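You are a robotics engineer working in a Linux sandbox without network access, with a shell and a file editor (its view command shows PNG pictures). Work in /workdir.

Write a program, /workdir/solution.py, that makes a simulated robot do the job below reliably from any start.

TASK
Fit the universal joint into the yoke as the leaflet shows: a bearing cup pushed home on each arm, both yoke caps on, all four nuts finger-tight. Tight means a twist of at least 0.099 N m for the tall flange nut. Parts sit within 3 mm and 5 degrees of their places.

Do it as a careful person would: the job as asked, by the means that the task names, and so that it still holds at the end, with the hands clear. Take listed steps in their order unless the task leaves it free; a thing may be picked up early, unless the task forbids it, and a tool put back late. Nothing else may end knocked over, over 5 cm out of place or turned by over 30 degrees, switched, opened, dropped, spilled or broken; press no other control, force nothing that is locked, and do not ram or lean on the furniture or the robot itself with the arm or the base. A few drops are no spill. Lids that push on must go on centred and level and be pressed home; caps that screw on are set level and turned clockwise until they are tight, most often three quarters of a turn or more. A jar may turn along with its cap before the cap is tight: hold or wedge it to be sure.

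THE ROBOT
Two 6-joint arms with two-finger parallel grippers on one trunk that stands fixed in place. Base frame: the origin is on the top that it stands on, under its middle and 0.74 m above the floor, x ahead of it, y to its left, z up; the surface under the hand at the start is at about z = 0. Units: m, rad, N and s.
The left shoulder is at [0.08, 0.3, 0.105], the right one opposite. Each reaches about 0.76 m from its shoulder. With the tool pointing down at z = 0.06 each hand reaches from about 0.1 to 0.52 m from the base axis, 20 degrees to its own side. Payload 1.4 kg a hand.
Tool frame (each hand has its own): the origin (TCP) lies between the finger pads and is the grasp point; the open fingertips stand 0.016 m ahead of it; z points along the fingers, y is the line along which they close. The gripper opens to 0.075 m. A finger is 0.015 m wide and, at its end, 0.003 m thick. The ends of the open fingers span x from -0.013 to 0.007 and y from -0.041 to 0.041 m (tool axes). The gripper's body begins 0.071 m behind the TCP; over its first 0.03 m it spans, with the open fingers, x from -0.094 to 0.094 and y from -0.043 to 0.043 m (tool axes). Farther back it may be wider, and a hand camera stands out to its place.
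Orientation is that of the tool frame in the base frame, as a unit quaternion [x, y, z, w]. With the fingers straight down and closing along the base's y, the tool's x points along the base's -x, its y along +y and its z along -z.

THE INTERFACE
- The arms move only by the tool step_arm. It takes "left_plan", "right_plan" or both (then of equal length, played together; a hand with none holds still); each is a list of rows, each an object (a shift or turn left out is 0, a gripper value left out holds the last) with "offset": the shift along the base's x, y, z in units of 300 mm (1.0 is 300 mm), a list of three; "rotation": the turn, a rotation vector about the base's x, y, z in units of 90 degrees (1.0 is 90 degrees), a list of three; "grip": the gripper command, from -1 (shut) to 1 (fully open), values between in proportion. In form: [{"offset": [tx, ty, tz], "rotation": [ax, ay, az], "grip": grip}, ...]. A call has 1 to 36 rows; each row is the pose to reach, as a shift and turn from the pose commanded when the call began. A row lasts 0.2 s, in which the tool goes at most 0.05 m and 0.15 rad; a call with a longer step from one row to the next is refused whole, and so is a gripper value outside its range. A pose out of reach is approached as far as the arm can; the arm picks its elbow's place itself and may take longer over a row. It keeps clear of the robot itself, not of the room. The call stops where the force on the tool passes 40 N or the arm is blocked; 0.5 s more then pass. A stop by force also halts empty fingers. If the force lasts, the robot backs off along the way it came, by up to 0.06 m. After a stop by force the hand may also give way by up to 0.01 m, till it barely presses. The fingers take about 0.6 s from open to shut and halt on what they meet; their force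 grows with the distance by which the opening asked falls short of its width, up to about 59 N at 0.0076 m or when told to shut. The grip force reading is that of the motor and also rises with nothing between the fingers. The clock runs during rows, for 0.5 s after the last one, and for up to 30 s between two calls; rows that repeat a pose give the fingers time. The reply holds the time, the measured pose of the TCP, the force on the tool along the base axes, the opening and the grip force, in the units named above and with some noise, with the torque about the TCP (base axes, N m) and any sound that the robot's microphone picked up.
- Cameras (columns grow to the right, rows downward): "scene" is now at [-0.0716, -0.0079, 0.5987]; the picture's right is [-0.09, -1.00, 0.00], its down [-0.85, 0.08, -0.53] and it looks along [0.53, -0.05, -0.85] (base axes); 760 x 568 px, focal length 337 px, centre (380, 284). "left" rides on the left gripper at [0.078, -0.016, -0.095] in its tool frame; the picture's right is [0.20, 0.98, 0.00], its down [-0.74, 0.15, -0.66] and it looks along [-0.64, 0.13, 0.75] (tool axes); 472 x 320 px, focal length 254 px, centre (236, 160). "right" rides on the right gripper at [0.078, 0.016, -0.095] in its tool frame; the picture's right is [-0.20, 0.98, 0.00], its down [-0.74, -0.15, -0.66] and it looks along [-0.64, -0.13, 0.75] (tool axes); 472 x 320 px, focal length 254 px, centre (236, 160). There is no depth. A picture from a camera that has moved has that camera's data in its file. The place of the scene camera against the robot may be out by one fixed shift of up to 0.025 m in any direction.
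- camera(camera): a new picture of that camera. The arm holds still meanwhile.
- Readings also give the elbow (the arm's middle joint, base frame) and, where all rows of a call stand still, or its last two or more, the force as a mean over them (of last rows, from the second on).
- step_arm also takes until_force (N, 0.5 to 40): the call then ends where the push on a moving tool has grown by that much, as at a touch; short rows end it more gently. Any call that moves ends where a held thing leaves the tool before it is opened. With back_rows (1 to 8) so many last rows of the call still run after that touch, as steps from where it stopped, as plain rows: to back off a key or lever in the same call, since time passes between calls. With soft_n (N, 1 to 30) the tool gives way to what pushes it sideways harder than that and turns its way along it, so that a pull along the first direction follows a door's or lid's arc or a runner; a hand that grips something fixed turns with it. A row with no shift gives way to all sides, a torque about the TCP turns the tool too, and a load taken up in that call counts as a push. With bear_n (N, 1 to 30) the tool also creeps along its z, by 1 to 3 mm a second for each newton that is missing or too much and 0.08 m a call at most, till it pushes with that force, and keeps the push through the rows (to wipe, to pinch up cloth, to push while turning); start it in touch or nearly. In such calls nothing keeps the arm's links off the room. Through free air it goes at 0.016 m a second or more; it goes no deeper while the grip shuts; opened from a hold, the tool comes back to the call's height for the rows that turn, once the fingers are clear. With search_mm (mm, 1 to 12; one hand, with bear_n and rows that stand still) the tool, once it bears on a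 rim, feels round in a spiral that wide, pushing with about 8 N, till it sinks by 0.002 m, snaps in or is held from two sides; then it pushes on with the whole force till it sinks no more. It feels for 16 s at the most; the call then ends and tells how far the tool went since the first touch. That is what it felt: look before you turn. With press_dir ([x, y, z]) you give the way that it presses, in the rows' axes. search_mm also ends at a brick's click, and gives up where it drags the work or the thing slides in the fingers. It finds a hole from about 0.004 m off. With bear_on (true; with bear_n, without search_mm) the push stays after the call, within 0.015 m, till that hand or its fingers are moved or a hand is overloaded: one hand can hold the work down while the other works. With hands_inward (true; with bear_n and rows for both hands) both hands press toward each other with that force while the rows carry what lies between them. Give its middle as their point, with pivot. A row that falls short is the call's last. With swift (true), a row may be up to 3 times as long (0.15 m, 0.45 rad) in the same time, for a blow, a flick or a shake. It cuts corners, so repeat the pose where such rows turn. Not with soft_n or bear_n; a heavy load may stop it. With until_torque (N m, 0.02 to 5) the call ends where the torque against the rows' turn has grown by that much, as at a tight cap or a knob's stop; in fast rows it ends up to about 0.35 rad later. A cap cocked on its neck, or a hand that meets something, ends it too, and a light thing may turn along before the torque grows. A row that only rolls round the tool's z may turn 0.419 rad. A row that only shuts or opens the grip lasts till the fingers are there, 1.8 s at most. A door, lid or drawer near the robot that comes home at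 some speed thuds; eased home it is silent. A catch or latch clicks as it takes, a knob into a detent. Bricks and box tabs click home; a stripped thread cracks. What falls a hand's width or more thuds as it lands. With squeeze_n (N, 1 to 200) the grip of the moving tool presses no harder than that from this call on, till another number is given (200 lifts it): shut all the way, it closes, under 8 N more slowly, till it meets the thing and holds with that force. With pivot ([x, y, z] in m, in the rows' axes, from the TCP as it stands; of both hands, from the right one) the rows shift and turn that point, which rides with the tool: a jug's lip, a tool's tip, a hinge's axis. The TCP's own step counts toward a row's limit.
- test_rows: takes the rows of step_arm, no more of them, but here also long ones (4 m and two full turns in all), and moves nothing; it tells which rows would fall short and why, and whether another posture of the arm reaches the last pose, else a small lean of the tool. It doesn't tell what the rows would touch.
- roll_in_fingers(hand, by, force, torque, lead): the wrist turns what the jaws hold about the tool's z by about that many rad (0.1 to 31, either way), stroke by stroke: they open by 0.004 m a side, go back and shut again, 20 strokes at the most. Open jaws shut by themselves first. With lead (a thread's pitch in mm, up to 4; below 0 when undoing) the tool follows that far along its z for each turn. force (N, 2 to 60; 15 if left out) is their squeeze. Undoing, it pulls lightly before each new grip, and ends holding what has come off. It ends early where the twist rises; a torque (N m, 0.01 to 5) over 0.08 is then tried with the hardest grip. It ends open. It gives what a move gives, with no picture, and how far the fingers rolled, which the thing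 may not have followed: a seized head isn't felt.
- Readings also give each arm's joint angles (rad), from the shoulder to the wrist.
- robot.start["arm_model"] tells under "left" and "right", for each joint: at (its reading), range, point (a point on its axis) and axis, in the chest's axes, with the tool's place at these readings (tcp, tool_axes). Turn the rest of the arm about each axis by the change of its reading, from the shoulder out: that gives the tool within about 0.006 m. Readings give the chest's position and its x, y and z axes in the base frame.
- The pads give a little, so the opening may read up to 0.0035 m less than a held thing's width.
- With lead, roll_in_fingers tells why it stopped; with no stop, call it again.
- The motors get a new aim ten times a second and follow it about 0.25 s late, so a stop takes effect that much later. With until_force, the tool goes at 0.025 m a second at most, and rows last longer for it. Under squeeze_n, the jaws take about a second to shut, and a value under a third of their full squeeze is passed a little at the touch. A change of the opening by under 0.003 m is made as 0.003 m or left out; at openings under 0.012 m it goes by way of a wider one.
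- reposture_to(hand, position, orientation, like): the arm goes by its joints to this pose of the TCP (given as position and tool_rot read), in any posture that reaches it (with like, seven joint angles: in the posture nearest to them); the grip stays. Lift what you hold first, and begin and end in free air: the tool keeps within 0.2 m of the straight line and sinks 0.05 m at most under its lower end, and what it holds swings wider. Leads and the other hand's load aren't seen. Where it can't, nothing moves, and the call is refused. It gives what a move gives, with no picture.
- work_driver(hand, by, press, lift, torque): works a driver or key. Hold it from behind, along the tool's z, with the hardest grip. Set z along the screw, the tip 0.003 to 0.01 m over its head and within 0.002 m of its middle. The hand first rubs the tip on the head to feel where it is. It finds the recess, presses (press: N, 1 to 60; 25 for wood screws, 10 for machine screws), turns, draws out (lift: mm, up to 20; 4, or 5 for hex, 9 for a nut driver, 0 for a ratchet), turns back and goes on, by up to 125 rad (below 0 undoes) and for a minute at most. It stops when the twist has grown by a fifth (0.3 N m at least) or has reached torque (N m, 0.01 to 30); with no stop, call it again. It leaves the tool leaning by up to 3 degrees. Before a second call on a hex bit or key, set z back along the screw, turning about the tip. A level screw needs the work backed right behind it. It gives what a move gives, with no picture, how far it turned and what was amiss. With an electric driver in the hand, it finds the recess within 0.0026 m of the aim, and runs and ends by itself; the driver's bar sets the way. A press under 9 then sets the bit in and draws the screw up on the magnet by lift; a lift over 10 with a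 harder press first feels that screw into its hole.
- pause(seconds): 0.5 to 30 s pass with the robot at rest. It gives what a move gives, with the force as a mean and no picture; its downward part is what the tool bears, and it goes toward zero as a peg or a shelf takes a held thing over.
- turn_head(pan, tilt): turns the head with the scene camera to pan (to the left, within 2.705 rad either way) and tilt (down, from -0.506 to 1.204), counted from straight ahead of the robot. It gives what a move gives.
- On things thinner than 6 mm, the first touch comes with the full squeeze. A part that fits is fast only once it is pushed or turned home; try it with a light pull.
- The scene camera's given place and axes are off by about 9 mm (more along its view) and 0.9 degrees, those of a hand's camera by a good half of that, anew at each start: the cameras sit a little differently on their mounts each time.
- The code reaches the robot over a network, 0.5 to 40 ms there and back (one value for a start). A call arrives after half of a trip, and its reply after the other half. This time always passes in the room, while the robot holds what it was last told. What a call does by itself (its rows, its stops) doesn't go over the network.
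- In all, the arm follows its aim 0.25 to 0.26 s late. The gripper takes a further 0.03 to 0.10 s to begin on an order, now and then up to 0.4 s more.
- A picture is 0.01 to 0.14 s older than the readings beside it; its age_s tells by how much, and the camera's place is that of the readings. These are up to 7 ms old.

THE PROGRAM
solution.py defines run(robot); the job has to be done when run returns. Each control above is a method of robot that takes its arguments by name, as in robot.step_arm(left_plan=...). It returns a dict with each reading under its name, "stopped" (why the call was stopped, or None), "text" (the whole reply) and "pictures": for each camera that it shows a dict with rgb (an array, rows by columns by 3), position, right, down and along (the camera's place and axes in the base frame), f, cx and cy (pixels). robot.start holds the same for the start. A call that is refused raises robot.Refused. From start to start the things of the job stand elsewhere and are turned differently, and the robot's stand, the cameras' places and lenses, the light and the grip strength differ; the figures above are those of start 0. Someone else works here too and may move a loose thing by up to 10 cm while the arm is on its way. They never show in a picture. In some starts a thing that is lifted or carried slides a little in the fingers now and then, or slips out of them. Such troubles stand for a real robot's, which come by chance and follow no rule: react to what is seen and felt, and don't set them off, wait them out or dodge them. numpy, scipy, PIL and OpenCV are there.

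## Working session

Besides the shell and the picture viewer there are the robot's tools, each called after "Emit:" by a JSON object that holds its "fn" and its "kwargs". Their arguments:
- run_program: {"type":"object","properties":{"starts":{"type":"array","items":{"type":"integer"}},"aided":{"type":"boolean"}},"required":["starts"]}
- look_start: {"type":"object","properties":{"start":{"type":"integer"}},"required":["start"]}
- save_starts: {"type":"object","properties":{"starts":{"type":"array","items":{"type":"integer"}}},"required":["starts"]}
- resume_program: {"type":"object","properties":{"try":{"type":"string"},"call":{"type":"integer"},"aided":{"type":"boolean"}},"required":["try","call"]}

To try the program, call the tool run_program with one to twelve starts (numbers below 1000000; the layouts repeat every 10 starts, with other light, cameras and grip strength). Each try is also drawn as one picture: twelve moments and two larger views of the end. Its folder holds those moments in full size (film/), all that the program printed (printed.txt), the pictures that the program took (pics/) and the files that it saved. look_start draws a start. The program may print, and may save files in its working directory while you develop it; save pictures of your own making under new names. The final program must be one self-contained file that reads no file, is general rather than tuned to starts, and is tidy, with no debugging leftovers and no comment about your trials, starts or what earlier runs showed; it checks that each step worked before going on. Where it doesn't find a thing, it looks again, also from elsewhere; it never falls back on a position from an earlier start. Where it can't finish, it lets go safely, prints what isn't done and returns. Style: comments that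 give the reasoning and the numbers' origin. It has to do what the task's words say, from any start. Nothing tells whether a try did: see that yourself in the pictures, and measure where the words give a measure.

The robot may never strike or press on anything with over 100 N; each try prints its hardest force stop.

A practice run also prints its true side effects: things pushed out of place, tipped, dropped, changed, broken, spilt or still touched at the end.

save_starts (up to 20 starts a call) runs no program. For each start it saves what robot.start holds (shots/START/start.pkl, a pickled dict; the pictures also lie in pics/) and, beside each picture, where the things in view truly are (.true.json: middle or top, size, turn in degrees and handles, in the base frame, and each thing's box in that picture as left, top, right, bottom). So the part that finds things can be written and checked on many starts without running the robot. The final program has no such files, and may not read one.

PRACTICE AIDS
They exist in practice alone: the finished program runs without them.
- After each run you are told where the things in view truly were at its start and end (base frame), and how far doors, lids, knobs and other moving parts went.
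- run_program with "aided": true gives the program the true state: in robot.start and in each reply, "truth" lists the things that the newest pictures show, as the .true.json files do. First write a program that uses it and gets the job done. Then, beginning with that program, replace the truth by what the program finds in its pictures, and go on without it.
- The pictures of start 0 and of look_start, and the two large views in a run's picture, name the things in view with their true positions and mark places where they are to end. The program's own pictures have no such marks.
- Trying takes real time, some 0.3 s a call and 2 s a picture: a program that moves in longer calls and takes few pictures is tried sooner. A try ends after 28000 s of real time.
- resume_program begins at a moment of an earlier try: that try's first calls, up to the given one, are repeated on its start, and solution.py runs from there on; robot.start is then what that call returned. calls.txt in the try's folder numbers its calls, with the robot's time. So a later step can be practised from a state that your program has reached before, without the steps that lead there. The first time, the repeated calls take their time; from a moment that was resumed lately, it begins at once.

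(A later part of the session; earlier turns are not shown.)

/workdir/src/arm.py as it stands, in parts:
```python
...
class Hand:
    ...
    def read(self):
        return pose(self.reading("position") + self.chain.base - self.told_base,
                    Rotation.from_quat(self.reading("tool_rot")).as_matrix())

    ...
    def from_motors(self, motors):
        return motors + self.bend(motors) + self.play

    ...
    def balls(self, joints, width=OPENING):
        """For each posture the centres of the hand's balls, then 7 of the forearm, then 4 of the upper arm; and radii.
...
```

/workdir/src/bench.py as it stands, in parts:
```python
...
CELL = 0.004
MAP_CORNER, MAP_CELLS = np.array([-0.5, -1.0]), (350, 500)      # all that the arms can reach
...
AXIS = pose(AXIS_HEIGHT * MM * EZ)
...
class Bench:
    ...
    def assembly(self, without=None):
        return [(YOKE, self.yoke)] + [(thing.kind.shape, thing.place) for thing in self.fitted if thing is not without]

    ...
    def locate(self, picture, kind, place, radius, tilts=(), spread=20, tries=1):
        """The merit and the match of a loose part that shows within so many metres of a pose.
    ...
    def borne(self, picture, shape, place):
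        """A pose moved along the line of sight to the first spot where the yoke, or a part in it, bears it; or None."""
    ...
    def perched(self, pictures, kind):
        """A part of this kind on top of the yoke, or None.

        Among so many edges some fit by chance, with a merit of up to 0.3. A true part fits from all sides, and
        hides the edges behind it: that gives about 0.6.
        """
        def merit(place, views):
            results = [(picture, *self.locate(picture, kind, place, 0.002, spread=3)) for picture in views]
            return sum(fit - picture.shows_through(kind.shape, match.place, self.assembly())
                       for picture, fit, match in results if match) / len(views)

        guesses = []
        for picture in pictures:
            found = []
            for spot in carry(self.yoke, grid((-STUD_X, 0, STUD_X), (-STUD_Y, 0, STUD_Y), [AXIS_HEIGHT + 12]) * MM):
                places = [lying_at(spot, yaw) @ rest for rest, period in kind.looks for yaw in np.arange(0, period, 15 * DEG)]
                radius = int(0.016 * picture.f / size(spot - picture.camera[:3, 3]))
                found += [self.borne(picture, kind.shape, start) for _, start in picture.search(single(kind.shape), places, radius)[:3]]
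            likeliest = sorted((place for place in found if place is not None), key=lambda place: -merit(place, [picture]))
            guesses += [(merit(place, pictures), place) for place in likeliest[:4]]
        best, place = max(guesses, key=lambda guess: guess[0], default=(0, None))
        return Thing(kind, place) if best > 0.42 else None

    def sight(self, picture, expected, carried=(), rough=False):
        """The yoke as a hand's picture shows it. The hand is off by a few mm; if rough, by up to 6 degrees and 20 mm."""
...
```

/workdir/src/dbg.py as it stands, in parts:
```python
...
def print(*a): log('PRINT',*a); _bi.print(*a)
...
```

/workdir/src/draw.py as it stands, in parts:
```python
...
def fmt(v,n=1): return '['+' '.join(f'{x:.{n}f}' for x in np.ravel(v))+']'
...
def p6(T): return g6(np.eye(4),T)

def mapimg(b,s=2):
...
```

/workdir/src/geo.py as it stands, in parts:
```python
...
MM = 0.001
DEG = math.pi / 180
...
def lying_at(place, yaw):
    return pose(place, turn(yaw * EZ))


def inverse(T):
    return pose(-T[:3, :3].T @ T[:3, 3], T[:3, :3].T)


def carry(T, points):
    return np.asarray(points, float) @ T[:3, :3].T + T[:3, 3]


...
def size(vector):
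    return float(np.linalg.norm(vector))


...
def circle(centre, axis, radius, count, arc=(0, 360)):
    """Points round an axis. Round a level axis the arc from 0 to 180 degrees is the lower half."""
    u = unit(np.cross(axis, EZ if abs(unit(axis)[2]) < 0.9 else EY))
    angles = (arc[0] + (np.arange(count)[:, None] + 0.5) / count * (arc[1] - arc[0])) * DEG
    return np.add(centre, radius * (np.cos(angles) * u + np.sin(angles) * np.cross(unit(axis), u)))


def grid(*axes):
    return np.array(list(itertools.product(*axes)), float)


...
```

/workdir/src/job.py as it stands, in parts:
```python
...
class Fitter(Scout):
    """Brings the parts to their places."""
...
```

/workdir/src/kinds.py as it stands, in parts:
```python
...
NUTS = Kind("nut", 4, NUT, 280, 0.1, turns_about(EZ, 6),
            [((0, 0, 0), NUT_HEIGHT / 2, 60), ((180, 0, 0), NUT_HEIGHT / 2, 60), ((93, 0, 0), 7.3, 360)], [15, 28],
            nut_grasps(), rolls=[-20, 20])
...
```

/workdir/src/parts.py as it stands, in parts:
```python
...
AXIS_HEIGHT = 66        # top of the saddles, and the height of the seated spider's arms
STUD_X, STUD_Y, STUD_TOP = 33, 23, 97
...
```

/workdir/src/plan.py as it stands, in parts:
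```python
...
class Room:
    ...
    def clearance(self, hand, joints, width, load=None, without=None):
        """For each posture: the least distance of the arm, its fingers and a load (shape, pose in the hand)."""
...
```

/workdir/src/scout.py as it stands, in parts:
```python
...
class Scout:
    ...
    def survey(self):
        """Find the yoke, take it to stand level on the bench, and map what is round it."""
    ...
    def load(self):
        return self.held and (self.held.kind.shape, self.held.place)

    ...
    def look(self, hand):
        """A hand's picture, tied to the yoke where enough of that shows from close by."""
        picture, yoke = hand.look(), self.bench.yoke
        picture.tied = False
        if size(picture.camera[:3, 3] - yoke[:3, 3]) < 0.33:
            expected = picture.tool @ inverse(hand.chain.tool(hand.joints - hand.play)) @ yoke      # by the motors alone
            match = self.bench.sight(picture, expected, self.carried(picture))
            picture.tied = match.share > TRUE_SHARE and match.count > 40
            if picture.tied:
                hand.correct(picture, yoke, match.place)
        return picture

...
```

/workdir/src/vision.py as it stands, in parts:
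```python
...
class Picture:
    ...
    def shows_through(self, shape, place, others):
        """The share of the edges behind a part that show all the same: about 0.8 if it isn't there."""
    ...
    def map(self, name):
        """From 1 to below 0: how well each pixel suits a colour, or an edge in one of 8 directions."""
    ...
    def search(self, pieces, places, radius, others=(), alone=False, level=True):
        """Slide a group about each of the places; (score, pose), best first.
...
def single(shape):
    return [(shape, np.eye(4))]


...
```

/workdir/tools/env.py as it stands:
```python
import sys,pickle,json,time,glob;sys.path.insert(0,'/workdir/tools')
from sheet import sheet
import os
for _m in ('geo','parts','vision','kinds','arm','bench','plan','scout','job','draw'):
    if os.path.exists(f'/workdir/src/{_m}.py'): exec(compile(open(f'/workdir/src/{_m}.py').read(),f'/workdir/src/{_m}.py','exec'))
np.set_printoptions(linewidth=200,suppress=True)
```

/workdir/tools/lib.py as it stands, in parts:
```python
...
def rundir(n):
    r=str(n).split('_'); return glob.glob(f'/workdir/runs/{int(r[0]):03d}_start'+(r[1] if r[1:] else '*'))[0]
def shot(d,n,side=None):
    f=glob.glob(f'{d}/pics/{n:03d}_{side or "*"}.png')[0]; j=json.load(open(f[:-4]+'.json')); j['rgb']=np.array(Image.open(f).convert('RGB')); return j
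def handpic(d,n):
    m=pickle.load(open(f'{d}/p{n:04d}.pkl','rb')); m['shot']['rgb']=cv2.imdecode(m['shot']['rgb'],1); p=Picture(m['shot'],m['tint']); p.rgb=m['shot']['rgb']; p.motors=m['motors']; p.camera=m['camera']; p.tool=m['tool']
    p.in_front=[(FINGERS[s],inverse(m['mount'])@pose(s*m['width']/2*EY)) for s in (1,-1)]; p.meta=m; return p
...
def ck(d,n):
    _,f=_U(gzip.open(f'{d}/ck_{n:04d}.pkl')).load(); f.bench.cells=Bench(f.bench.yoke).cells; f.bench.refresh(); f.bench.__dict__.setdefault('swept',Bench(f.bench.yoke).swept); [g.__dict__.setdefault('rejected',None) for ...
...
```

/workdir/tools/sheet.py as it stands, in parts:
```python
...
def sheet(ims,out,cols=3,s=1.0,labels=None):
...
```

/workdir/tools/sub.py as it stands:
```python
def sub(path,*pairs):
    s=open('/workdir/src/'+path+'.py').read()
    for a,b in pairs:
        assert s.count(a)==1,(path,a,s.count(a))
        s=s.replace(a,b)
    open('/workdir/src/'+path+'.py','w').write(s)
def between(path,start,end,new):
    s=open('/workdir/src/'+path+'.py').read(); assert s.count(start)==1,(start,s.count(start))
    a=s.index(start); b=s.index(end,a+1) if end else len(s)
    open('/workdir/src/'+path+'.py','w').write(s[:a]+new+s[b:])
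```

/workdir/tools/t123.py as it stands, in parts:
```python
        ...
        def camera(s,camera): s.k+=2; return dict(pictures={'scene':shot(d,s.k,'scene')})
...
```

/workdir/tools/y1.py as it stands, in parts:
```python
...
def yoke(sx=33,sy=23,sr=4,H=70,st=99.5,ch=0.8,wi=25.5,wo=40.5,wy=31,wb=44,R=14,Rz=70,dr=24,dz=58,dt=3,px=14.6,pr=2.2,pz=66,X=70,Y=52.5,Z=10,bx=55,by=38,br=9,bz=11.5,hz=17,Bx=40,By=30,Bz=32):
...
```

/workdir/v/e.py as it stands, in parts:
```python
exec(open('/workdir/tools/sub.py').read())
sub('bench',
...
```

View /workdir/v/a.png

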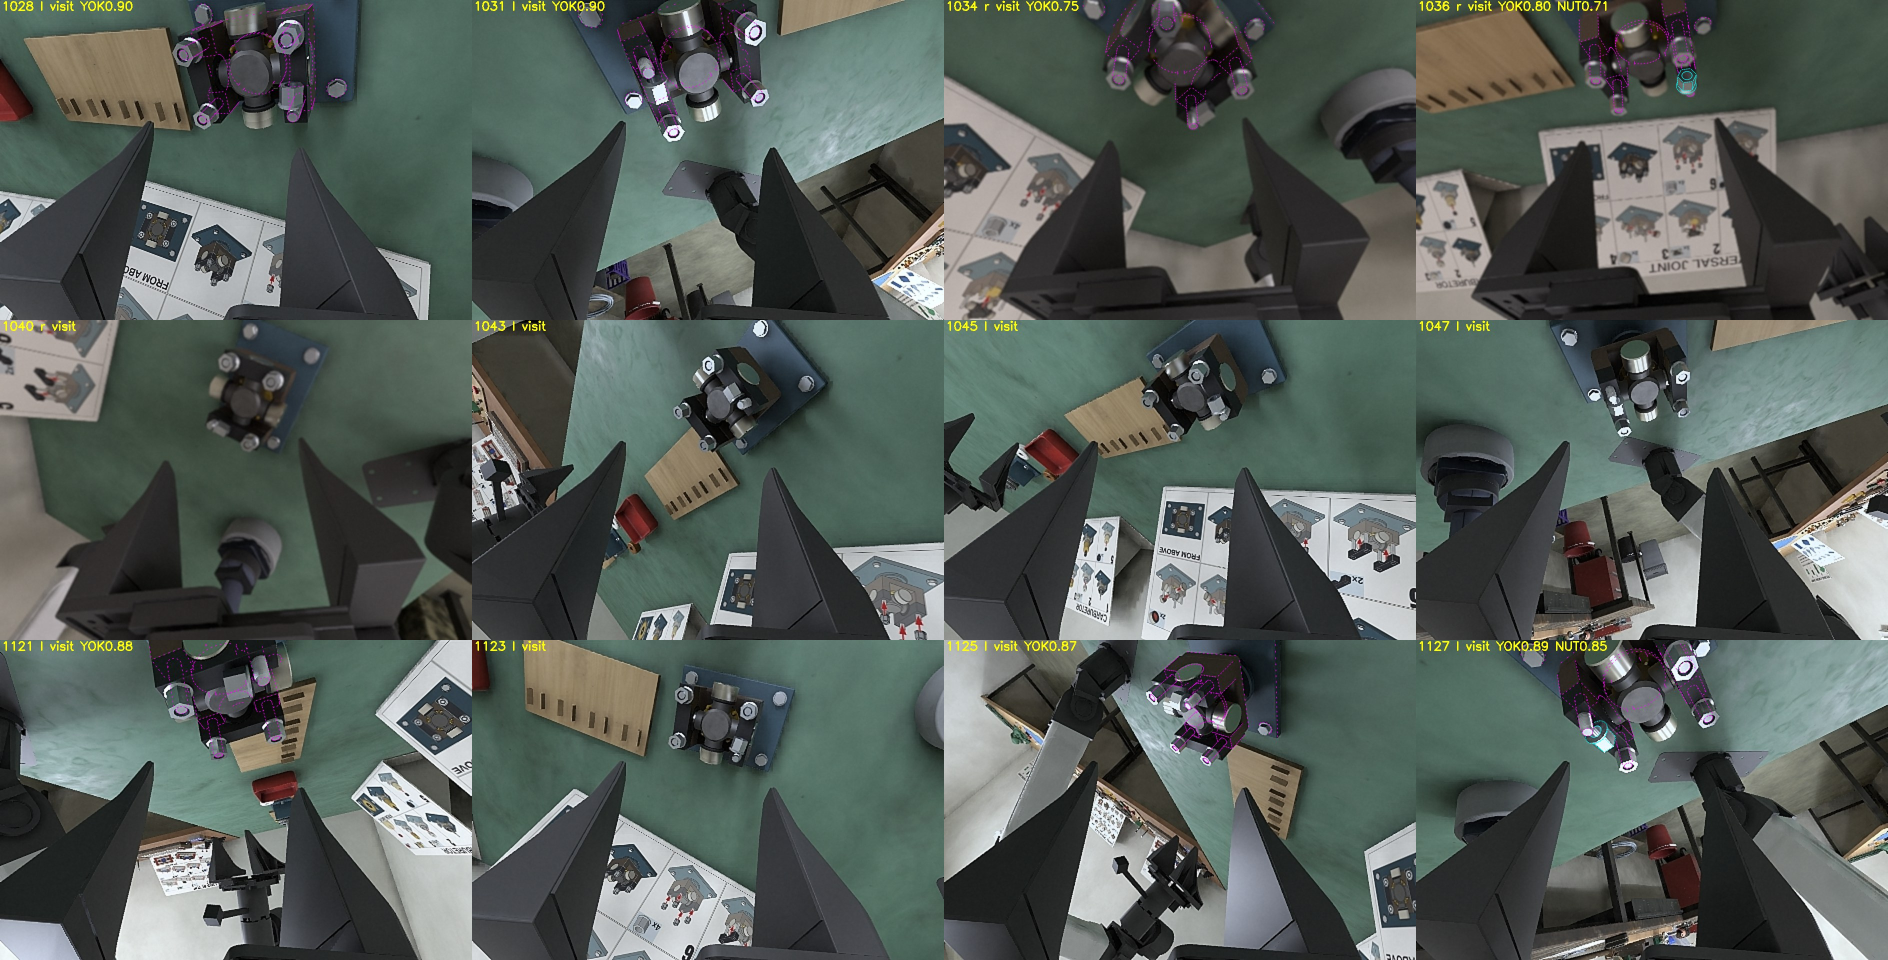

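```bash
cd /workdir && cat > tools/t127.py <<'EOF'
exec(open('/workdir/tools/lib.py').read())
d=rundir('54_161'); f=ck(rundir('53_161'),1020); b=f.bench; kind=NUTS
def get(n):
    p=handpic(d,n); m=b.sight(p,b.yoke); p.camera=b.yoke@inverse(m.place)@p.camera; p.n=n; print(n,m.share); return p
P=[get(n) for n in (1028,1031,1034,1036,1040,1043,1045,1047,1121,1123,1125,1127)]
true=b.perched([P[8],P[10],P[11]],NUTS).place
for p in P:
    fit,match=b.locate(p,kind,true,0.002,spread=3)
    th=p.shows_through(kind.shape,match.place,b.assembly())
    found=[]
    for spot in carry(b.yoke, grid((-STUD_X, 0, STUD_X), (-STUD_Y, 0, STUD_Y), [AXIS_HEIGHT + 12]) * MM):
        places = [lying_at(spot, yaw) @ rest for rest, period in kind.looks for yaw in np.arange(0, period, 15 * DEG)]
        radius = int(0.016 * p.f / size(spot - p.camera[:3, 3]))
        found += [b.borne(p, kind.shape, start) for _, start in p.search(single(kind.shape), places, radius)[:3]]
    near=sorted(size((x-true)[:3,3])*1e3 for x in found if x is not None)[:3]
    print(p.n,f'{fit:.2f} {th:.2f}',fmt(np.array(near),0))
EOF
OMP_NUM_THREADS=1 python3 tools/t127.py
```

```text
1028 0.9046997205370301
1031 0.8968791620382865
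1034 0.7505437498931037
1036 0.8025666671875005
1040 0.712198603178972
1043 0.8871173146198797
1045 0.9030750596902821
1047 0.8937711691425527
1121 0.88217732572374
1123 0.9081250903564133
1125 0.8746737160378908
1127 0.8946809566914056
1028 0.92 0.56 [5 5 5]
1031 0.66 0.80 [6 7 14]
1034 0.97 0.27 [2 2 2]
1036 1.07 0.38 [2 3 3]
1040 1.00 0.25 [2 2 3]
1043 1.17 0.50 [4 4 4]
1045 1.13 0.42 [3 3 4]
1047 0.69 0.73 [12 13 35]
1121 0.96 0.25 [0 1 1]
1123 0.97 0.62 [2 2 3]
1125 0.83 0.53 [12 16 16]
1127 1.17 0.30 [14 19 34]
```

```bash
cd /workdir && cat > /tmp/e3.py <<'EOF'
exec(open('/workdir/tools/sub.py').read())
sub('bench',
('''        Among so many edges some fit by chance, with a merit of up to 0.3. A true part fits from all sides, and
        hides the edges behind it: that gives about 0.6.
        """
        def merit(place, views):
            results = [(picture, *self.locate(picture, kind, place, 0.002, spread=3)) for picture in views]
            return sum(fit - picture.shows_through(kind.shape, match.place, self.assembly())
                       for picture, fit, match in results if match) / len(views)
''','''        Among so many edges some fit by chance, with a merit of up to 0.3. A true part fits from three sides, and
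        hides the edges behind it: that gives about 0.6.
        """
        def merit(picture, place):
            fit, match = self.locate(picture, kind, place, 0.002, spread=3)
            return fit - picture.shows_through(kind.shape, match.place, self.assembly()) if match else 0.0
'''),
('''key=lambda place: -merit(place, [picture]))
            guesses += [(merit(place, pictures), place) for place in likeliest[:4]]
''','''key=lambda place: -merit(picture, place))
            guesses += [(np.mean(sorted(merit(view, place) for view in pictures)[-3:]), place) for place in likeliest[:4]]
'''),
('best > 0.42','best > 0.45'))
sub('scout',
('if size(picture.camera[:3, 3] - yoke[:3, 3]) < 0.33:','if size((picture.camera - yoke @ AXIS)[:3, 3]) < 0.3:'))
EOF
python3 /tmp/e3.py; cat > tools/t128.py <<'EOF'
exec(open('/workdir/tools/lib.py').read())
from multiprocessing import Pool
cv2.setNumThreads(1)
d=rundir('54_161'); f=ck(rundir('53_161'),1020); b=f.bench; kind=NUTS
def get(n):
    p=handpic(d,n); m=b.sight(p,b.yoke); p.camera=b.yoke@inverse(m.place)@p.camera; p.n=n; return p
def one(ns):
    t=b.perched([get(n) for n in ns],NUTS); return ns,t and p6(inverse(b.yoke)@t.place)
for r in Pool(2).map(one,[(1028,1031,1034,1036),(1040,1043,1045,1047),(1121,1123,1125,1127)]): print(r)
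EOF
OMP_NUM_THREADS=1 python3 tools/t128.py; cat tools/t123.py | head -40; grep -n "" runs/053_start136/printed.txt runs/053_start140/printed.txt
```

```text
((1028, 1031, 1034, 1036), '[-31.1 9.1 93.4 92.4 -12.4 -11.8]')
((1040, 1043, 1045, 1047), '[-32.4 9.9 93.5 93.0 -0.3 -0.2]')
((1121, 1123, 1125, 1127), '[-28.8 10.0 93.3 93.0 -0.3 -0.2]')
exec(open('/workdir/tools/lib.py').read())
ims=[];lab=[]
fw=Bench.find_walls
def new(self,pictures,robot):
    fw(self,pictures,robot); self.old=self.walls.copy()
    def is_pale(picture):
        tint = cv2.blur(picture.tint, (7, 7))
        return (np.abs(tint[..., 0] - 0.08) < 0.115) & (tint[..., 1] < -0.12) & (picture.light > 0.45)
    pale = self.gather(pictures, is_pale, self.assembly() + self.leaflet, robot)
    beyond = nearest_value(pale, (pale != 0) & ~grown(self.top, 5)) > 0
    floor, eye = opened((pale < 0) & ~grown(self.top, 5), 5).astype(np.uint8), pictures[0].camera[:3, 3]
    self.floor=floor
    for scale in np.linspace(1, 1 + 0.74 / eye[2], 25):
        beyond &= cv2.warpAffine(floor, cv2.getRotationMatrix2D(((eye[:2] - MAP_CORNER) / CELL)[::-1], 0, scale), MAP_CELLS[::-1]) == 0
    self.walls = opened(np.where(self.top, pale > 0, beyond), 16); self.refresh()
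Bench.find_walls=new
for r in sys.argv[1:]:
    d=rundir(r); n=int(r.split('_')[1]); st=pickle.load(open(f'shots/{n%10}/start.pkl','rb'))
    st['pictures']={s:shot(d,0,s) for s in ('scene','left','right')}
    class R:
        Refused=KeyError; start=st; k=0
        def turn_head(s,**k): return {}
        def camera(s,camera): s.k+=2; return dict(pictures={'scene':shot(d,s.k,'scene')})
        def step_arm(s,**k): return dict(stopped=None,text='')
    f=Fitter(R()); f.survey(); b=f.bench
    im=mapimg(b,1)[::-1,::-1].copy(); im[b.old&~b.walls]=(255,0,0); im[b.floor>0]=(120,70,20)
    for h in f.hands:
        c,rr=h.balls(h.motors)
        for p,q in zip(c[0][-13:],rr[-13:]): cv2.circle(im,tuple(int(v) for v in ((p[:2]-MAP_CORNER)/CELL)[::-1]),int(q/CELL),(0,255,255),1)
    ims.append(im[::-1,::-1].copy()); lab.append(r+' '+fmt([f.room.clearance(h,h.motors,0.075)[0]*1e3 for h in f.hands],0))
sheet(ims,'v/a.png',4,0.9,lab)
runs/053_start136/printed.txt:1:Working on the cup of the first free arm: the yoke does not show from here.
runs/053_start136/printed.txt:2:Working on the cup of the first free arm: the yoke does not show from here.
runs/053_start136/printed.txt:3:Working on the cup of the first free arm: the place is out of reach.
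runs/053_start136/printed.txt:4:The joint is fitted and the nuts are tight.
runs/053_start140/printed.txt:1:Working on the spider: the spider is no longer where it was.
runs/053_start140/printed.txt:2:Working on the cup of the first free arm: the arm is held back.
runs/053_start140/printed.txt:3:The joint is fitted and the nuts are tight.
```

```bash
cd /workdir && cat > tools/t129.py <<'EOF'
exec(open('/workdir/tools/lib.py').read())
ims=[];lab=[]
for r in sys.argv[1:]:
    d=rundir(r); n=int(r.split('_')[1]); st=pickle.load(open(f'shots/{n%10}/start.pkl','rb'))
    st['pictures']={s:shot(d,0,s) for s in ('scene','left','right')}
    class R:
        Refused=KeyError; start=st; k=0
        def turn_head(s,**k): return {}
        def camera(s,camera): s.k+=2; return dict(pictures={'scene':shot(d,s.k,'scene')})
        def step_arm(s,**k): return dict(stopped=None,text='')
    f=Fitter(R()); f.survey(); b=f.bench
    im=mapimg(b,1)[::-1,::-1].copy()
    for h in f.hands:
        c,rr=h.balls(h.from_motors(h.home))
        for p,q in zip(c[0][-13:],rr[-13:]): cv2.circle(im,tuple(int(v) for v in ((p[:2]-MAP_CORNER)/CELL)[::-1]),int(q/CELL),(0,255,255),1)
    ims.append(im[::-1,::-1].copy()); lab.append(r+' '+fmt([f.room.clearance(h,h.from_motors(h.home),0.075)[0]*1e3 for h in f.hands],0))
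sheet(ims,'v/a.png',4,0.9,lab); print(lab)
EOF
python3 tools/t129.py 53_134 53_135 53_136 53_137 53_138 53_139 53_140 53_141 53_143 53_152 53_161 53_162; grep -n "PRINT" runs/053_start136/log.txt runs/053_start140/log.txt
```

```text
['53_134 [46 49]', '53_135 [93 46]', '53_136 [88 50]', '53_137 [104 40]', '53_138 [55 50]', '53_139 [105 90]', '53_140 [107 70]', '53_141 [111 40]', '53_143 [103 55]', '53_152 [88 49]', '53_161 [90 59]', '53_162 [82 45]']
runs/053_start136/log.txt:904:[319] PRINT Working on the cup of the first free arm: the yoke does not show from here.
runs/053_start136/log.txt:933:[328] PRINT Working on the cup of the first free arm: the yoke does not show from here.
runs/053_start136/log.txt:1004:[351] PRINT Working on the cup of the first free arm: the place is out of reach.
runs/053_start136/log.txt:2513:[1098] PRINT The joint is fitted and the nuts are tight.
runs/053_start140/log.txt:34:[23] PRINT Working on the spider: the spider is no longer where it was.
runs/053_start140/log.txt:653:[246] PRINT Working on the cup of the first free arm: the arm is held back.
runs/053_start140/log.txt:2163:[1009] PRINT The joint is fitted and the nuts are tight.
```

View /workdir/v/a.png

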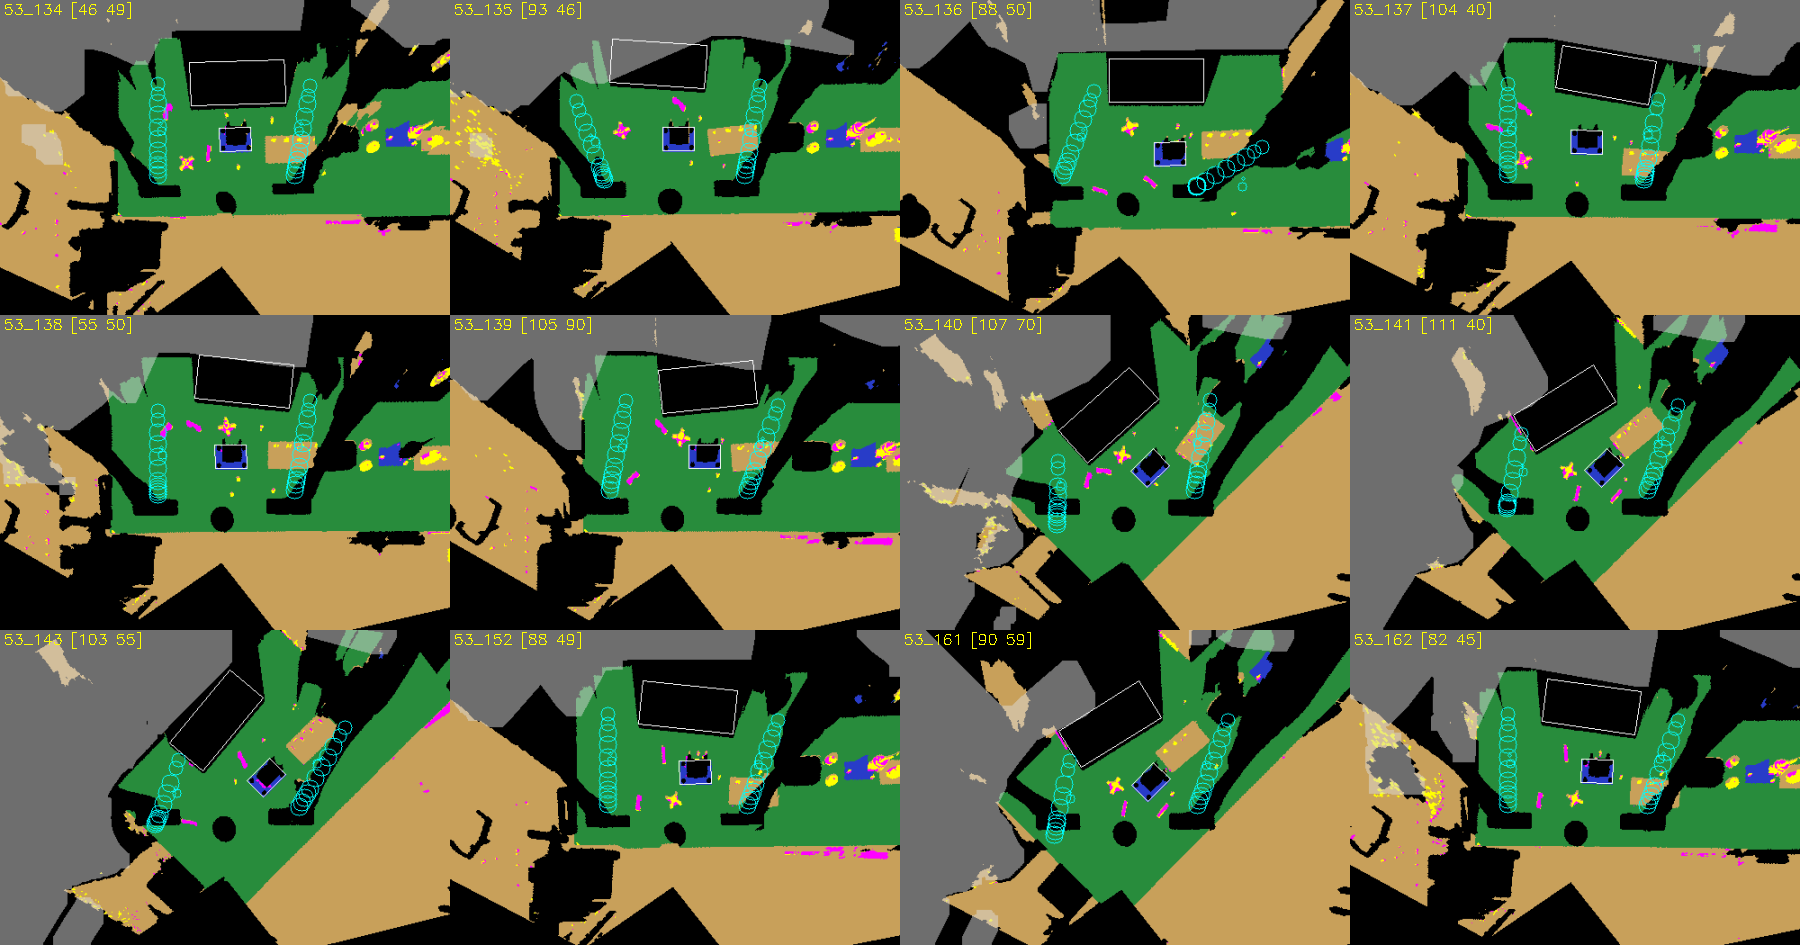

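```bash
cd /workdir && sed -n '868,935p;985,1012p' runs/053_start136/log.txt | cut -c1-200; echo; sed -n '636,662p' runs/053_start140/log.txt | cut -c1-220
```

```text
[307]    open_to 0 ->  (0.0s) at[205.6 -79.5 23.3 170.9 -47.0 13.0] w=25.6 g=46.0 F=[0.8, 0.7, 0.2] M=[0.02, 0.0, -0.01]
[308]    glide ->  (0.0s) miss[0.9 0.3 -1.0 -0.0 0.0 -0.0] at[206.5 -79.2 57.3 170.9 -47.0 13.0] w=25.6 g=45.6 F=[0.1, 0.7, -2.8] M=[0.02, -0.05, 0.07]
[308] > put t=560.6 real=826
[309]       fit YOKE 0.92 n60 [-2.2 -1.8 -3.3 -0.5 -0.1 -0.0]
[309]       fit YOKE 0.90 n60 [-2.2 -1.8 -3.3 -0.5 -0.1 -0.0]
[309]       fit CUP 0.75 n81 [-0.1 0.3 -0.2 0.5 0.9 0.1]
[309]       fit SPIDER 0.00 n0 [0.5 -0.6 0.1 0.0 0.2 1.7]
[309]    watch ->  (0.2s) held[-0.2 -0.2 0.2 0.0 -1.0 -0.1] off seat[30.1 -124.1 -21.2] 
[309]    put -> Choice(0.8 right w=None short=0.0  place[0.0 0.0 0.0 0.0 0.0 0.0]) (0.0s) 
[309] > insert Choice(0.8 right w=None short=0.0  place[0.0 0.0 0.0 0.0 0.0 0.0]) t=560.6 real=827
[310]    travel ->  (0.1s) right miss[1.1 -0.6 1.1 -0.4 -0.3 0.2] q=[20 15 100 75 -3 17] at[277.3 -201.1 79.8 4.1 -169.4 1.0] w=25.6 g=45.9 F=[0.4, 0.1, -1.2] M=[0.02, -0.05, 0.03]
[310] > line_up Choice(0.8 right w=None short=0.0  place[0.0 0.0 0.0 0.0 0.0 0.0]) [0.0 0.0 0.7] [1.0 -0.2 12.8 -179.2 0.2 -17.0] t=566.0 real=834
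[311]       fit YOKE 0.31 n108 [-7.1 -2.2 -6.3 0.3 0.1 -0.2]
[311]       fit YOKE 0.27 n112 [-7.0 -3.2 -2.7 0.2 0.0 0.1]
[311]       fit CUP 0.88 n82 [-0.2 -0.1 0.5 0.0 -0.1 0.1]
[311]    watch ->  (0.2s) UNTIED held[0.2 -0.1 -0.3 0.0 -0.7 -0.1] off seat[-28.8 0.7 1.7] 
[312]    glide ->  (0.0s) miss[-1.6 -1.2 1.1 0.1 -0.1 -0.1] at[270.9 -201.9 79.9 3.7 -169.6 0.1] w=25.6 g=46.0 F=[-0.1, -0.4, 0.0] M=[-0.04, 0.01, 0.03]
[313]       fit YOKE 0.28 n108 [-5.4 -3.2 -7.0 0.0 0.2 0.3]
[313]       fit YOKE 0.39 n104 [-7.7 -4.0 -1.1 0.0 0.1 -0.5]
[313]       fit CUP 0.83 n82 [-0.1 -0.1 0.2 0.0 -0.3 0.1]
[313]    watch ->  (0.2s) UNTIED held[0.2 -0.1 -0.4 0.0 -0.7 -0.1] off seat[-22.4 1.1 1.9] 
[314]    glide ->  (0.0s) miss[-0.2 -0.1 1.0 0.1 -0.1 -0.1] at[270.3 -200.9 79.7 3.7 -169.6 0.2] w=25.6 g=45.6 F=[2.3, 0.2, 1.1] M=[-0.05, 0.02, 0.0]
[315]       fit YOKE 0.33 n105 [-6.5 -1.8 -6.6 -0.4 0.0 0.6]
[315]       fit YOKE 0.25 n106 [-6.4 -2.5 -5.2 0.0 -0.2 -0.0]
[315]       fit CUP 0.89 n82 [-0.1 -0.1 0.2 0.0 -0.3 0.0]
[315]    watch ->  (0.2s) UNTIED held[0.3 -0.1 -0.4 0.0 -0.8 -0.0] off seat[-21.8 0.0 1.7] 
[316]    glide ->  (0.0s) miss[0.6 1.1 -0.0 0.0 -0.1 0.1] at[269.2 -199.8 78.7 4.1 -169.5 0.3] w=25.6 g=45.6 F=[3.2, 0.0, 0.1] M=[-0.04, 0.08, 0.03]
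[317]       fit YOKE 0.33 n111 [-5.6 -2.2 -7.8 -0.1 0.4 0.2]
[317]       fit YOKE 0.51 n110 [-4.8 -1.5 -6.5 0.0 -0.1 -0.1]
[317]       fit CUP 0.85 n78 [-0.1 -0.1 0.2 0.0 -0.5 0.1]
[317]    watch ->  (0.2s) UNTIED held[0.3 -0.1 -0.5 0.0 -0.9 -0.1] off seat[-20.7 -1.0 0.7] 
[318]    glide ->  (0.0s) miss[-0.4 0.4 0.2 0.0 -0.2 0.0] at[268.2 -200.5 78.9 3.9 -169.5 0.3] w=25.6 g=46.1 F=[3.6, 2.0, 0.9] M=[-0.01, 0.01, 0.0]
[319]       fit YOKE 0.29 n108 [-6.0 -2.3 -7.5 0.2 0.3 -0.1]
[319]       fit YOKE 0.37 n108 [-6.6 -1.4 -4.8 -0.2 -0.0 0.3]
[319]       fit CUP 0.85 n76 [-0.0 -0.1 0.2 0.0 -0.5 0.0]
[319]    watch ->  (0.2s) UNTIED held[0.2 -0.1 -0.4 0.0 -1.0 -0.0] off seat[-19.7 -0.4 0.9] 
[319] PRINT Working on the cup of the first free arm: the yoke does not show from here.
[319] > put t=571.4 real=844
[320]       fit YOKE 0.34 n108 [-5.9 -2.6 -7.6 0.1 0.2 0.2]
[320]       fit YOKE 0.33 n105 [-6.7 -1.9 -6.0 -0.2 -0.2 0.5]
[320]       fit CUP 0.84 n76 [-0.1 -0.1 0.2 0.0 -0.4 -0.0]
[320]    watch ->  (0.2s) UNTIED held[0.2 -0.1 -0.5 -0.0 -1.0 0.0] off seat[-19.7 -0.4 0.9] 
[320]    put -> Choice(2.0 right w=None short=0.0  place[0.0 0.0 0.0 0.0 0.0 0.0]) (0.0s) 
[320] > insert Choice(2.0 right w=None short=0.0  place[0.0 0.0 0.0 0.0 0.0 0.0]) t=571.4 real=846
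[321]    travel ->  (0.1s) right miss[1.0 0.7 -0.4 0.1 -0.2 -0.2] q=[20 15 101 74 -3 17] at[277.6 -199.8 77.5 3.7 -169.4 0.2] w=25.6 g=45.8 F=[-4.3, -0.8, -1.4] M=[-0.04, -0.03, -0.03]
[321] > line_up Choice(2.0 right w=None short=0.0  place[0.0 0.0 0.0 0.0 0.0 0.0]) [0.0 0.0 0.7] [1.4 -0.1 12.1 179.2 0.0 16.9] t=573.8 real=848
[322]       fit YOKE 0.27 n111 [-6.6 -3.8 -6.2 -0.0 0.3 -0.1]
[322]       fit YOKE 0.28 n114 [-6.0 -3.9 -2.7 0.1 -0.2 0.1]
[322]       fit CUP 0.86 n82 [-0.1 -0.1 0.1 0.0 -0.1 0.1]
[322]    watch ->  (0.2s) UNTIED held[0.2 -0.1 -0.4 0.0 -0.7 -0.1] off seat[-29.1 -0.7 -0.5] 
[323]    glide ->  (0.0s) miss[0.9 -0.5 0.2 0.1 0.1 -0.1] at[273.5 -201.2 79.0 3.7 -169.3 0.1] w=25.6 g=46.1 F=[3.5, 1.4, 1.0] M=[-0.01, -0.05, 0.02]
[324]       fit YOKE 0.33 n108 [-6.2 -3.8 -7.9 0.2 0.0 0.4]
[324]       fit YOKE 0.31 n109 [-6.2 -3.9 -6.2 0.0 0.1 0.3]
[324]       fit CUP 0.86 n82 [-0.1 -0.1 0.2 0.0 -0.2 0.0]
[324]    watch ->  (0.2s) UNTIED held[0.3 -0.1 -0.4 0.0 -0.7 -0.0] off seat[-24.9 0.5 1.0] 
[325]    glide ->  (0.0s) miss[-1.0 -0.1 1.0 0.1 0.1 0.2] at[269.5 -200.9 79.7 4.2 -169.4 0.3] w=25.6 g=45.9 F=[4.0, 1.3, -1.3] M=[0.0, 0.03, 0.01]
[326]       fit YOKE 0.36 n107 [-5.9 -1.8 -7.0 -0.3 -0.1 0.1]
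[326]       fit YOKE 0.38 n110 [-5.6 -1.8 -6.7 -0.5 0.0 0.2]
[326]       fit CUP 0.88 n84 [-0.1 -0.1 0.3 0.0 -0.4 0.1]
[326]    watch ->  (0.2s) UNTIED held[0.3 -0.1 -0.5 0.0 -0.8 -0.1] off seat[-20.9 0.1 1.7] 
[327]    glide ->  (0.0s) miss[-0.1 -0.3 0.6 0.1 0.1 0.2] at[268.5 -201.2 79.2 4.2 -169.2 0.3] w=25.6 g=45.7 F=[3.2, 0.9, 0.7] M=[0.0, 0.04, 0.0]
[328]       fit YOKE 0.33 n104 [-6.6 -1.7 -6.9 -0.2 -0.0 0.3]
[328]       fit YOKE 0.35 n111 [-5.9 -0.8 -3.8 -0.3 -0.0 0.3]
[328]       fit CUP 0.80 n77 [-0.0 -0.1 0.2 0.0 -0.6 0.1]
[328]    watch ->  (0.2s) UNTIED held[0.2 -0.1 -0.5 0.0 -1.1 -0.1] off seat[-19.9 0.3 1.3] 
[328] PRINT Working on the cup of the first free arm: the yoke does not show from here.
[328] > put t=577.9 real=860
[329]       fit YOKE 0.36 n109 [-6.0 -1.8 -6.8 -0.1 0.4 0.3]
[346]    glide ->  (0.0s) miss[0.0 0.0 -0.7 -0.2 0.1 -0.4] at[197.1 -36.3 25.0 48.6 161.4 -5.5] w=40.3 g=0.0 F=[2.4, -3.1, 1.0] M=[0.02, 0.04, -0.03]
[347]       fit YOKE 0.74 n73 [-3.8 2.0 0.6 -0.1 0.0 -0.2]
[347]       fit YOKE 0.60 n69 [-3.0 -1.8 -1.5 0.2 -0.5 -0.3]
[347]       fit CUP 0.89 n104 [-0.2 -1.3 -0.7 -0.1 -0.1 -0.4]
[347]       fit CUP 0.90 n105 [-0.2 -1.3 -0.7 -0.1 -0.2 -4.1]
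[347]       fit CUP 0.89 n104 [-0.2 -1.3 -0.7 -0.1 -0.1 3.3]
[347]       locate merit 1.46
[347]    relocate -> [194.6 -36.1 11.9 -2.6 0.8 146.1] (0.1s) 
[348]    open_to 0 ->  (0.0s) at[196.5 -38.2 25.0 48.4 161.6 -5.4] w=25.6 g=26.4 F=[-1.2, 4.0, -0.8] M=[-0.01, -0.03, -0.01]
[349]    open_to 0 ->  (0.0s) at[196.6 -38.0 25.1 48.4 161.6 -5.4] w=25.2 g=45.8 F=[-0.1, 0.9, 0.0] M=[0.0, 0.04, 0.04]
[350]    glide ->  (0.0s) miss[0.4 -0.9 -1.8 0.1 -0.0 -0.1] at[197.0 -39.0 58.3 48.5 161.5 -5.2] w=25.2 g=45.8 F=[0.5, -1.4, -2.1] M=[0.01, 0.01, -0.01]
[350] > put t=619.6 real=912
[351]       fit YOKE 0.78 n213 [-2.7 -0.0 -1.1 -0.0 0.5 -0.2]
[351]       fit YOKE 0.79 n213 [-2.7 -0.1 -1.1 -0.0 0.5 -0.2]
[351]       fit CUP 0.95 n85 [0.7 -0.3 -0.2 0.1 0.1 -0.1]
[351]       fit SPIDER 0.82 n50 [-0.4 -0.3 0.0 0.0 -0.0 -0.5]
[351]    watch ->  (0.2s) held[-0.7 0.1 0.4 0.0 0.1 0.1] off seat[45.9 -168.9 -20.1] 
[351]    put -> Choice(1.7 left w=None short=0.006  place[0.0 0.0 0.0 15.0 0.0 0.0]) (0.0s) 
[351] > insert Choice(1.7 left w=None short=0.006  place[0.0 0.0 0.0 15.0 0.0 0.0]) t=619.6 real=912
[351] PRINT Working on the cup of the first free arm: the place is out of reach.
[351] > put t=619.6 real=913
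[352]       fit YOKE 0.81 n217 [-2.7 -0.0 -1.4 -0.0 0.5 -0.3]
[352]       fit YOKE 0.81 n217 [-2.7 -0.0 -1.4 -0.0 0.6 -0.3]
[352]       fit CUP 0.93 n85 [0.4 -0.1 -0.2 0.1 0.1 -0.1]
[352]       fit SPIDER 0.84 n50 [-0.4 -0.4 0.1 0.1 -0.1 -0.6]
[352]    watch ->  (0.2s) held[-0.8 0.1 0.5 0.0 0.2 0.1] off seat[45.9 -168.8 -20.0] 
[352]    put -> Choice(3.1 left w=None short=0.006  place[0.0 0.0 0.0 30.0 0.0 0.0]) (0.0s) 
[352] > insert Choice(3.1 left w=None short=0.006  place[0.0 0.0 0.0 30.0 0.0 0.0]) t=619.6 real=915

[237]       fit CUP 0.72 n101 [-1.0 -0.8 0.1 0.3 -0.3 -0.1]
[237]       through 0.32 score 0.32 along 0.06
[237]    measure -> [238.6 -94.8 66.4 0.6 0.2 -135.4] (0.1s) off seat[-0.3 0.4 0.1] 
[237] > push 8 t=468.0 real=688
[238]    open_to 0.0000 ->  (0.0s) at[235.8 -83.0 134.6 -169.0 61.5 0.2] w=0.0 g=45.0 F=[-0.3, 0.1, -0.8] M=[0.0, 0.02, 0.03]
[239]    travel ->  (0.1s) right miss[0.6 0.6 1.1 0.1 -0.0 0.6] q=[46 27 83 80 -0 0] at[258.2 -74.8 82.0 65.7 -157.6 5.6] w=0.0 g=45.0 F=[-4.4, -4.3, -1.0] M=[0.06, -0.03, 0.07]
[240]       fit YOKE 0.89 n134 [0.5 -4.2 2.6 0.3 0.7 -0.1]
[240]       fit YOKE 0.60 n131 [1.5 -4.5 0.3 0.6 0.5 -0.3]
[241]    glide ->  (0.0s) miss[1.2 -1.6 -1.3 -0.4 -0.2 -0.6] at[256.0 -79.8 79.6 64.0 -158.2 6.2] w=0.0 g=45.4 F=[1.9, 3.3, 0.7] M=[-0.04, -0.03, -0.04]
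[242]    glide ->  (0.0s) miss[1.3 -1.3 -1.7 -0.4 -0.1 -0.6] at[252.3 -83.3 79.1 64.0 -158.2 6.2] w=0.0 g=45.6 F=[3.2, 4.0, 0.8] M=[-0.06, -0.01, -0.03]
[243]     step_arm None ['right hand out of reach, approached as far as the arm can: row 4 (row 4: joint 4 at its end (1 is at the shoulder); short by 0.005 m and 0.017 rad)']
[243]    press -> out of reach (0.0s) 8.0N miss[-0.4 -3.6 -2.6 -0.6 0.0 -0.5] at[250.6 -85.6 78.2 64.0 -157.9 6.4] w=0.0 g=45.2 F=[9.3, 9.5, 0.2] M=[-0.02, -0.02, 0.0]
[244]     step_arm None ['right hand out of reach, approached as far as the arm can: row 2 (row 2: joint 4 at its end (1 is at the shoulder); short by 0.006 m and 0.0 rad)']
[244]    glide -> out of reach (0.0s) miss[-5.1 -6.0 -0.3 -0.8 0.3 -0.3] at[249.7 -84.2 80.5 64.1 -157.5 6.5] w=0.0 g=45.4 F=[3.4, 2.7, -0.2] M=[0.12, -0.15, 0.04]
[244] > finish t=479.4 real=699
[244] > check t=479.4 real=699
[244] > visit [238.1 -94.7 78.3] cup[238.1 -94.7 66.3 -0.0 -0.0 -135.3]  [711.1 703.1 0.0] t=479.4 real=699
[246] PRINT Working on the cup of the first free arm: the arm is held back.
[246] > finish t=485.6 real=707
[246] > check t=485.6 real=707
[246] > visit [238.1 -94.7 78.3] cup[238.1 -94.7 66.3 -0.0 -0.0 -135.3]  [711.1 703.1 0.0] t=485.6 real=707
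[248]    open_to 0.0750 ->  (0.0s) at[241.9 -93.9 112.1 128.4 -117.9 1.3] w=75.0 g=0.0 F=[-0.4, -1.4, -1.2] M=[0.02, 0.0, -0.04]
[249]    travel ->  (0.2s) right miss[0.8 -0.8 -0.4 0.1 -0.1 -0.1] q=[57 3 99 77 0 -83] at[237.5 -83.5 134.0 -169.0 61.6 -0.2] w=75.0 g=0.0 F=[2.9, 3.2, 1.6] M=[-0.06, 0.0, -0.06]
[250]       fit YOKE 0.93 n261 [1.4 -0.3 0.8 0.6 0.0 0.4]
[250]       fit YOKE 0.93 n261 [1.4 -0.3 0.8 0.6 0.0 0.4]
[250]       fit SPIDER 0.77 n113 [-0.4 -0.1 0.0 0.1 -0.0 0.5]
[250]       fit CUP 0.84 n105 [-0.1 0.1 0.2 0.4 -0.4 -0.3]
```

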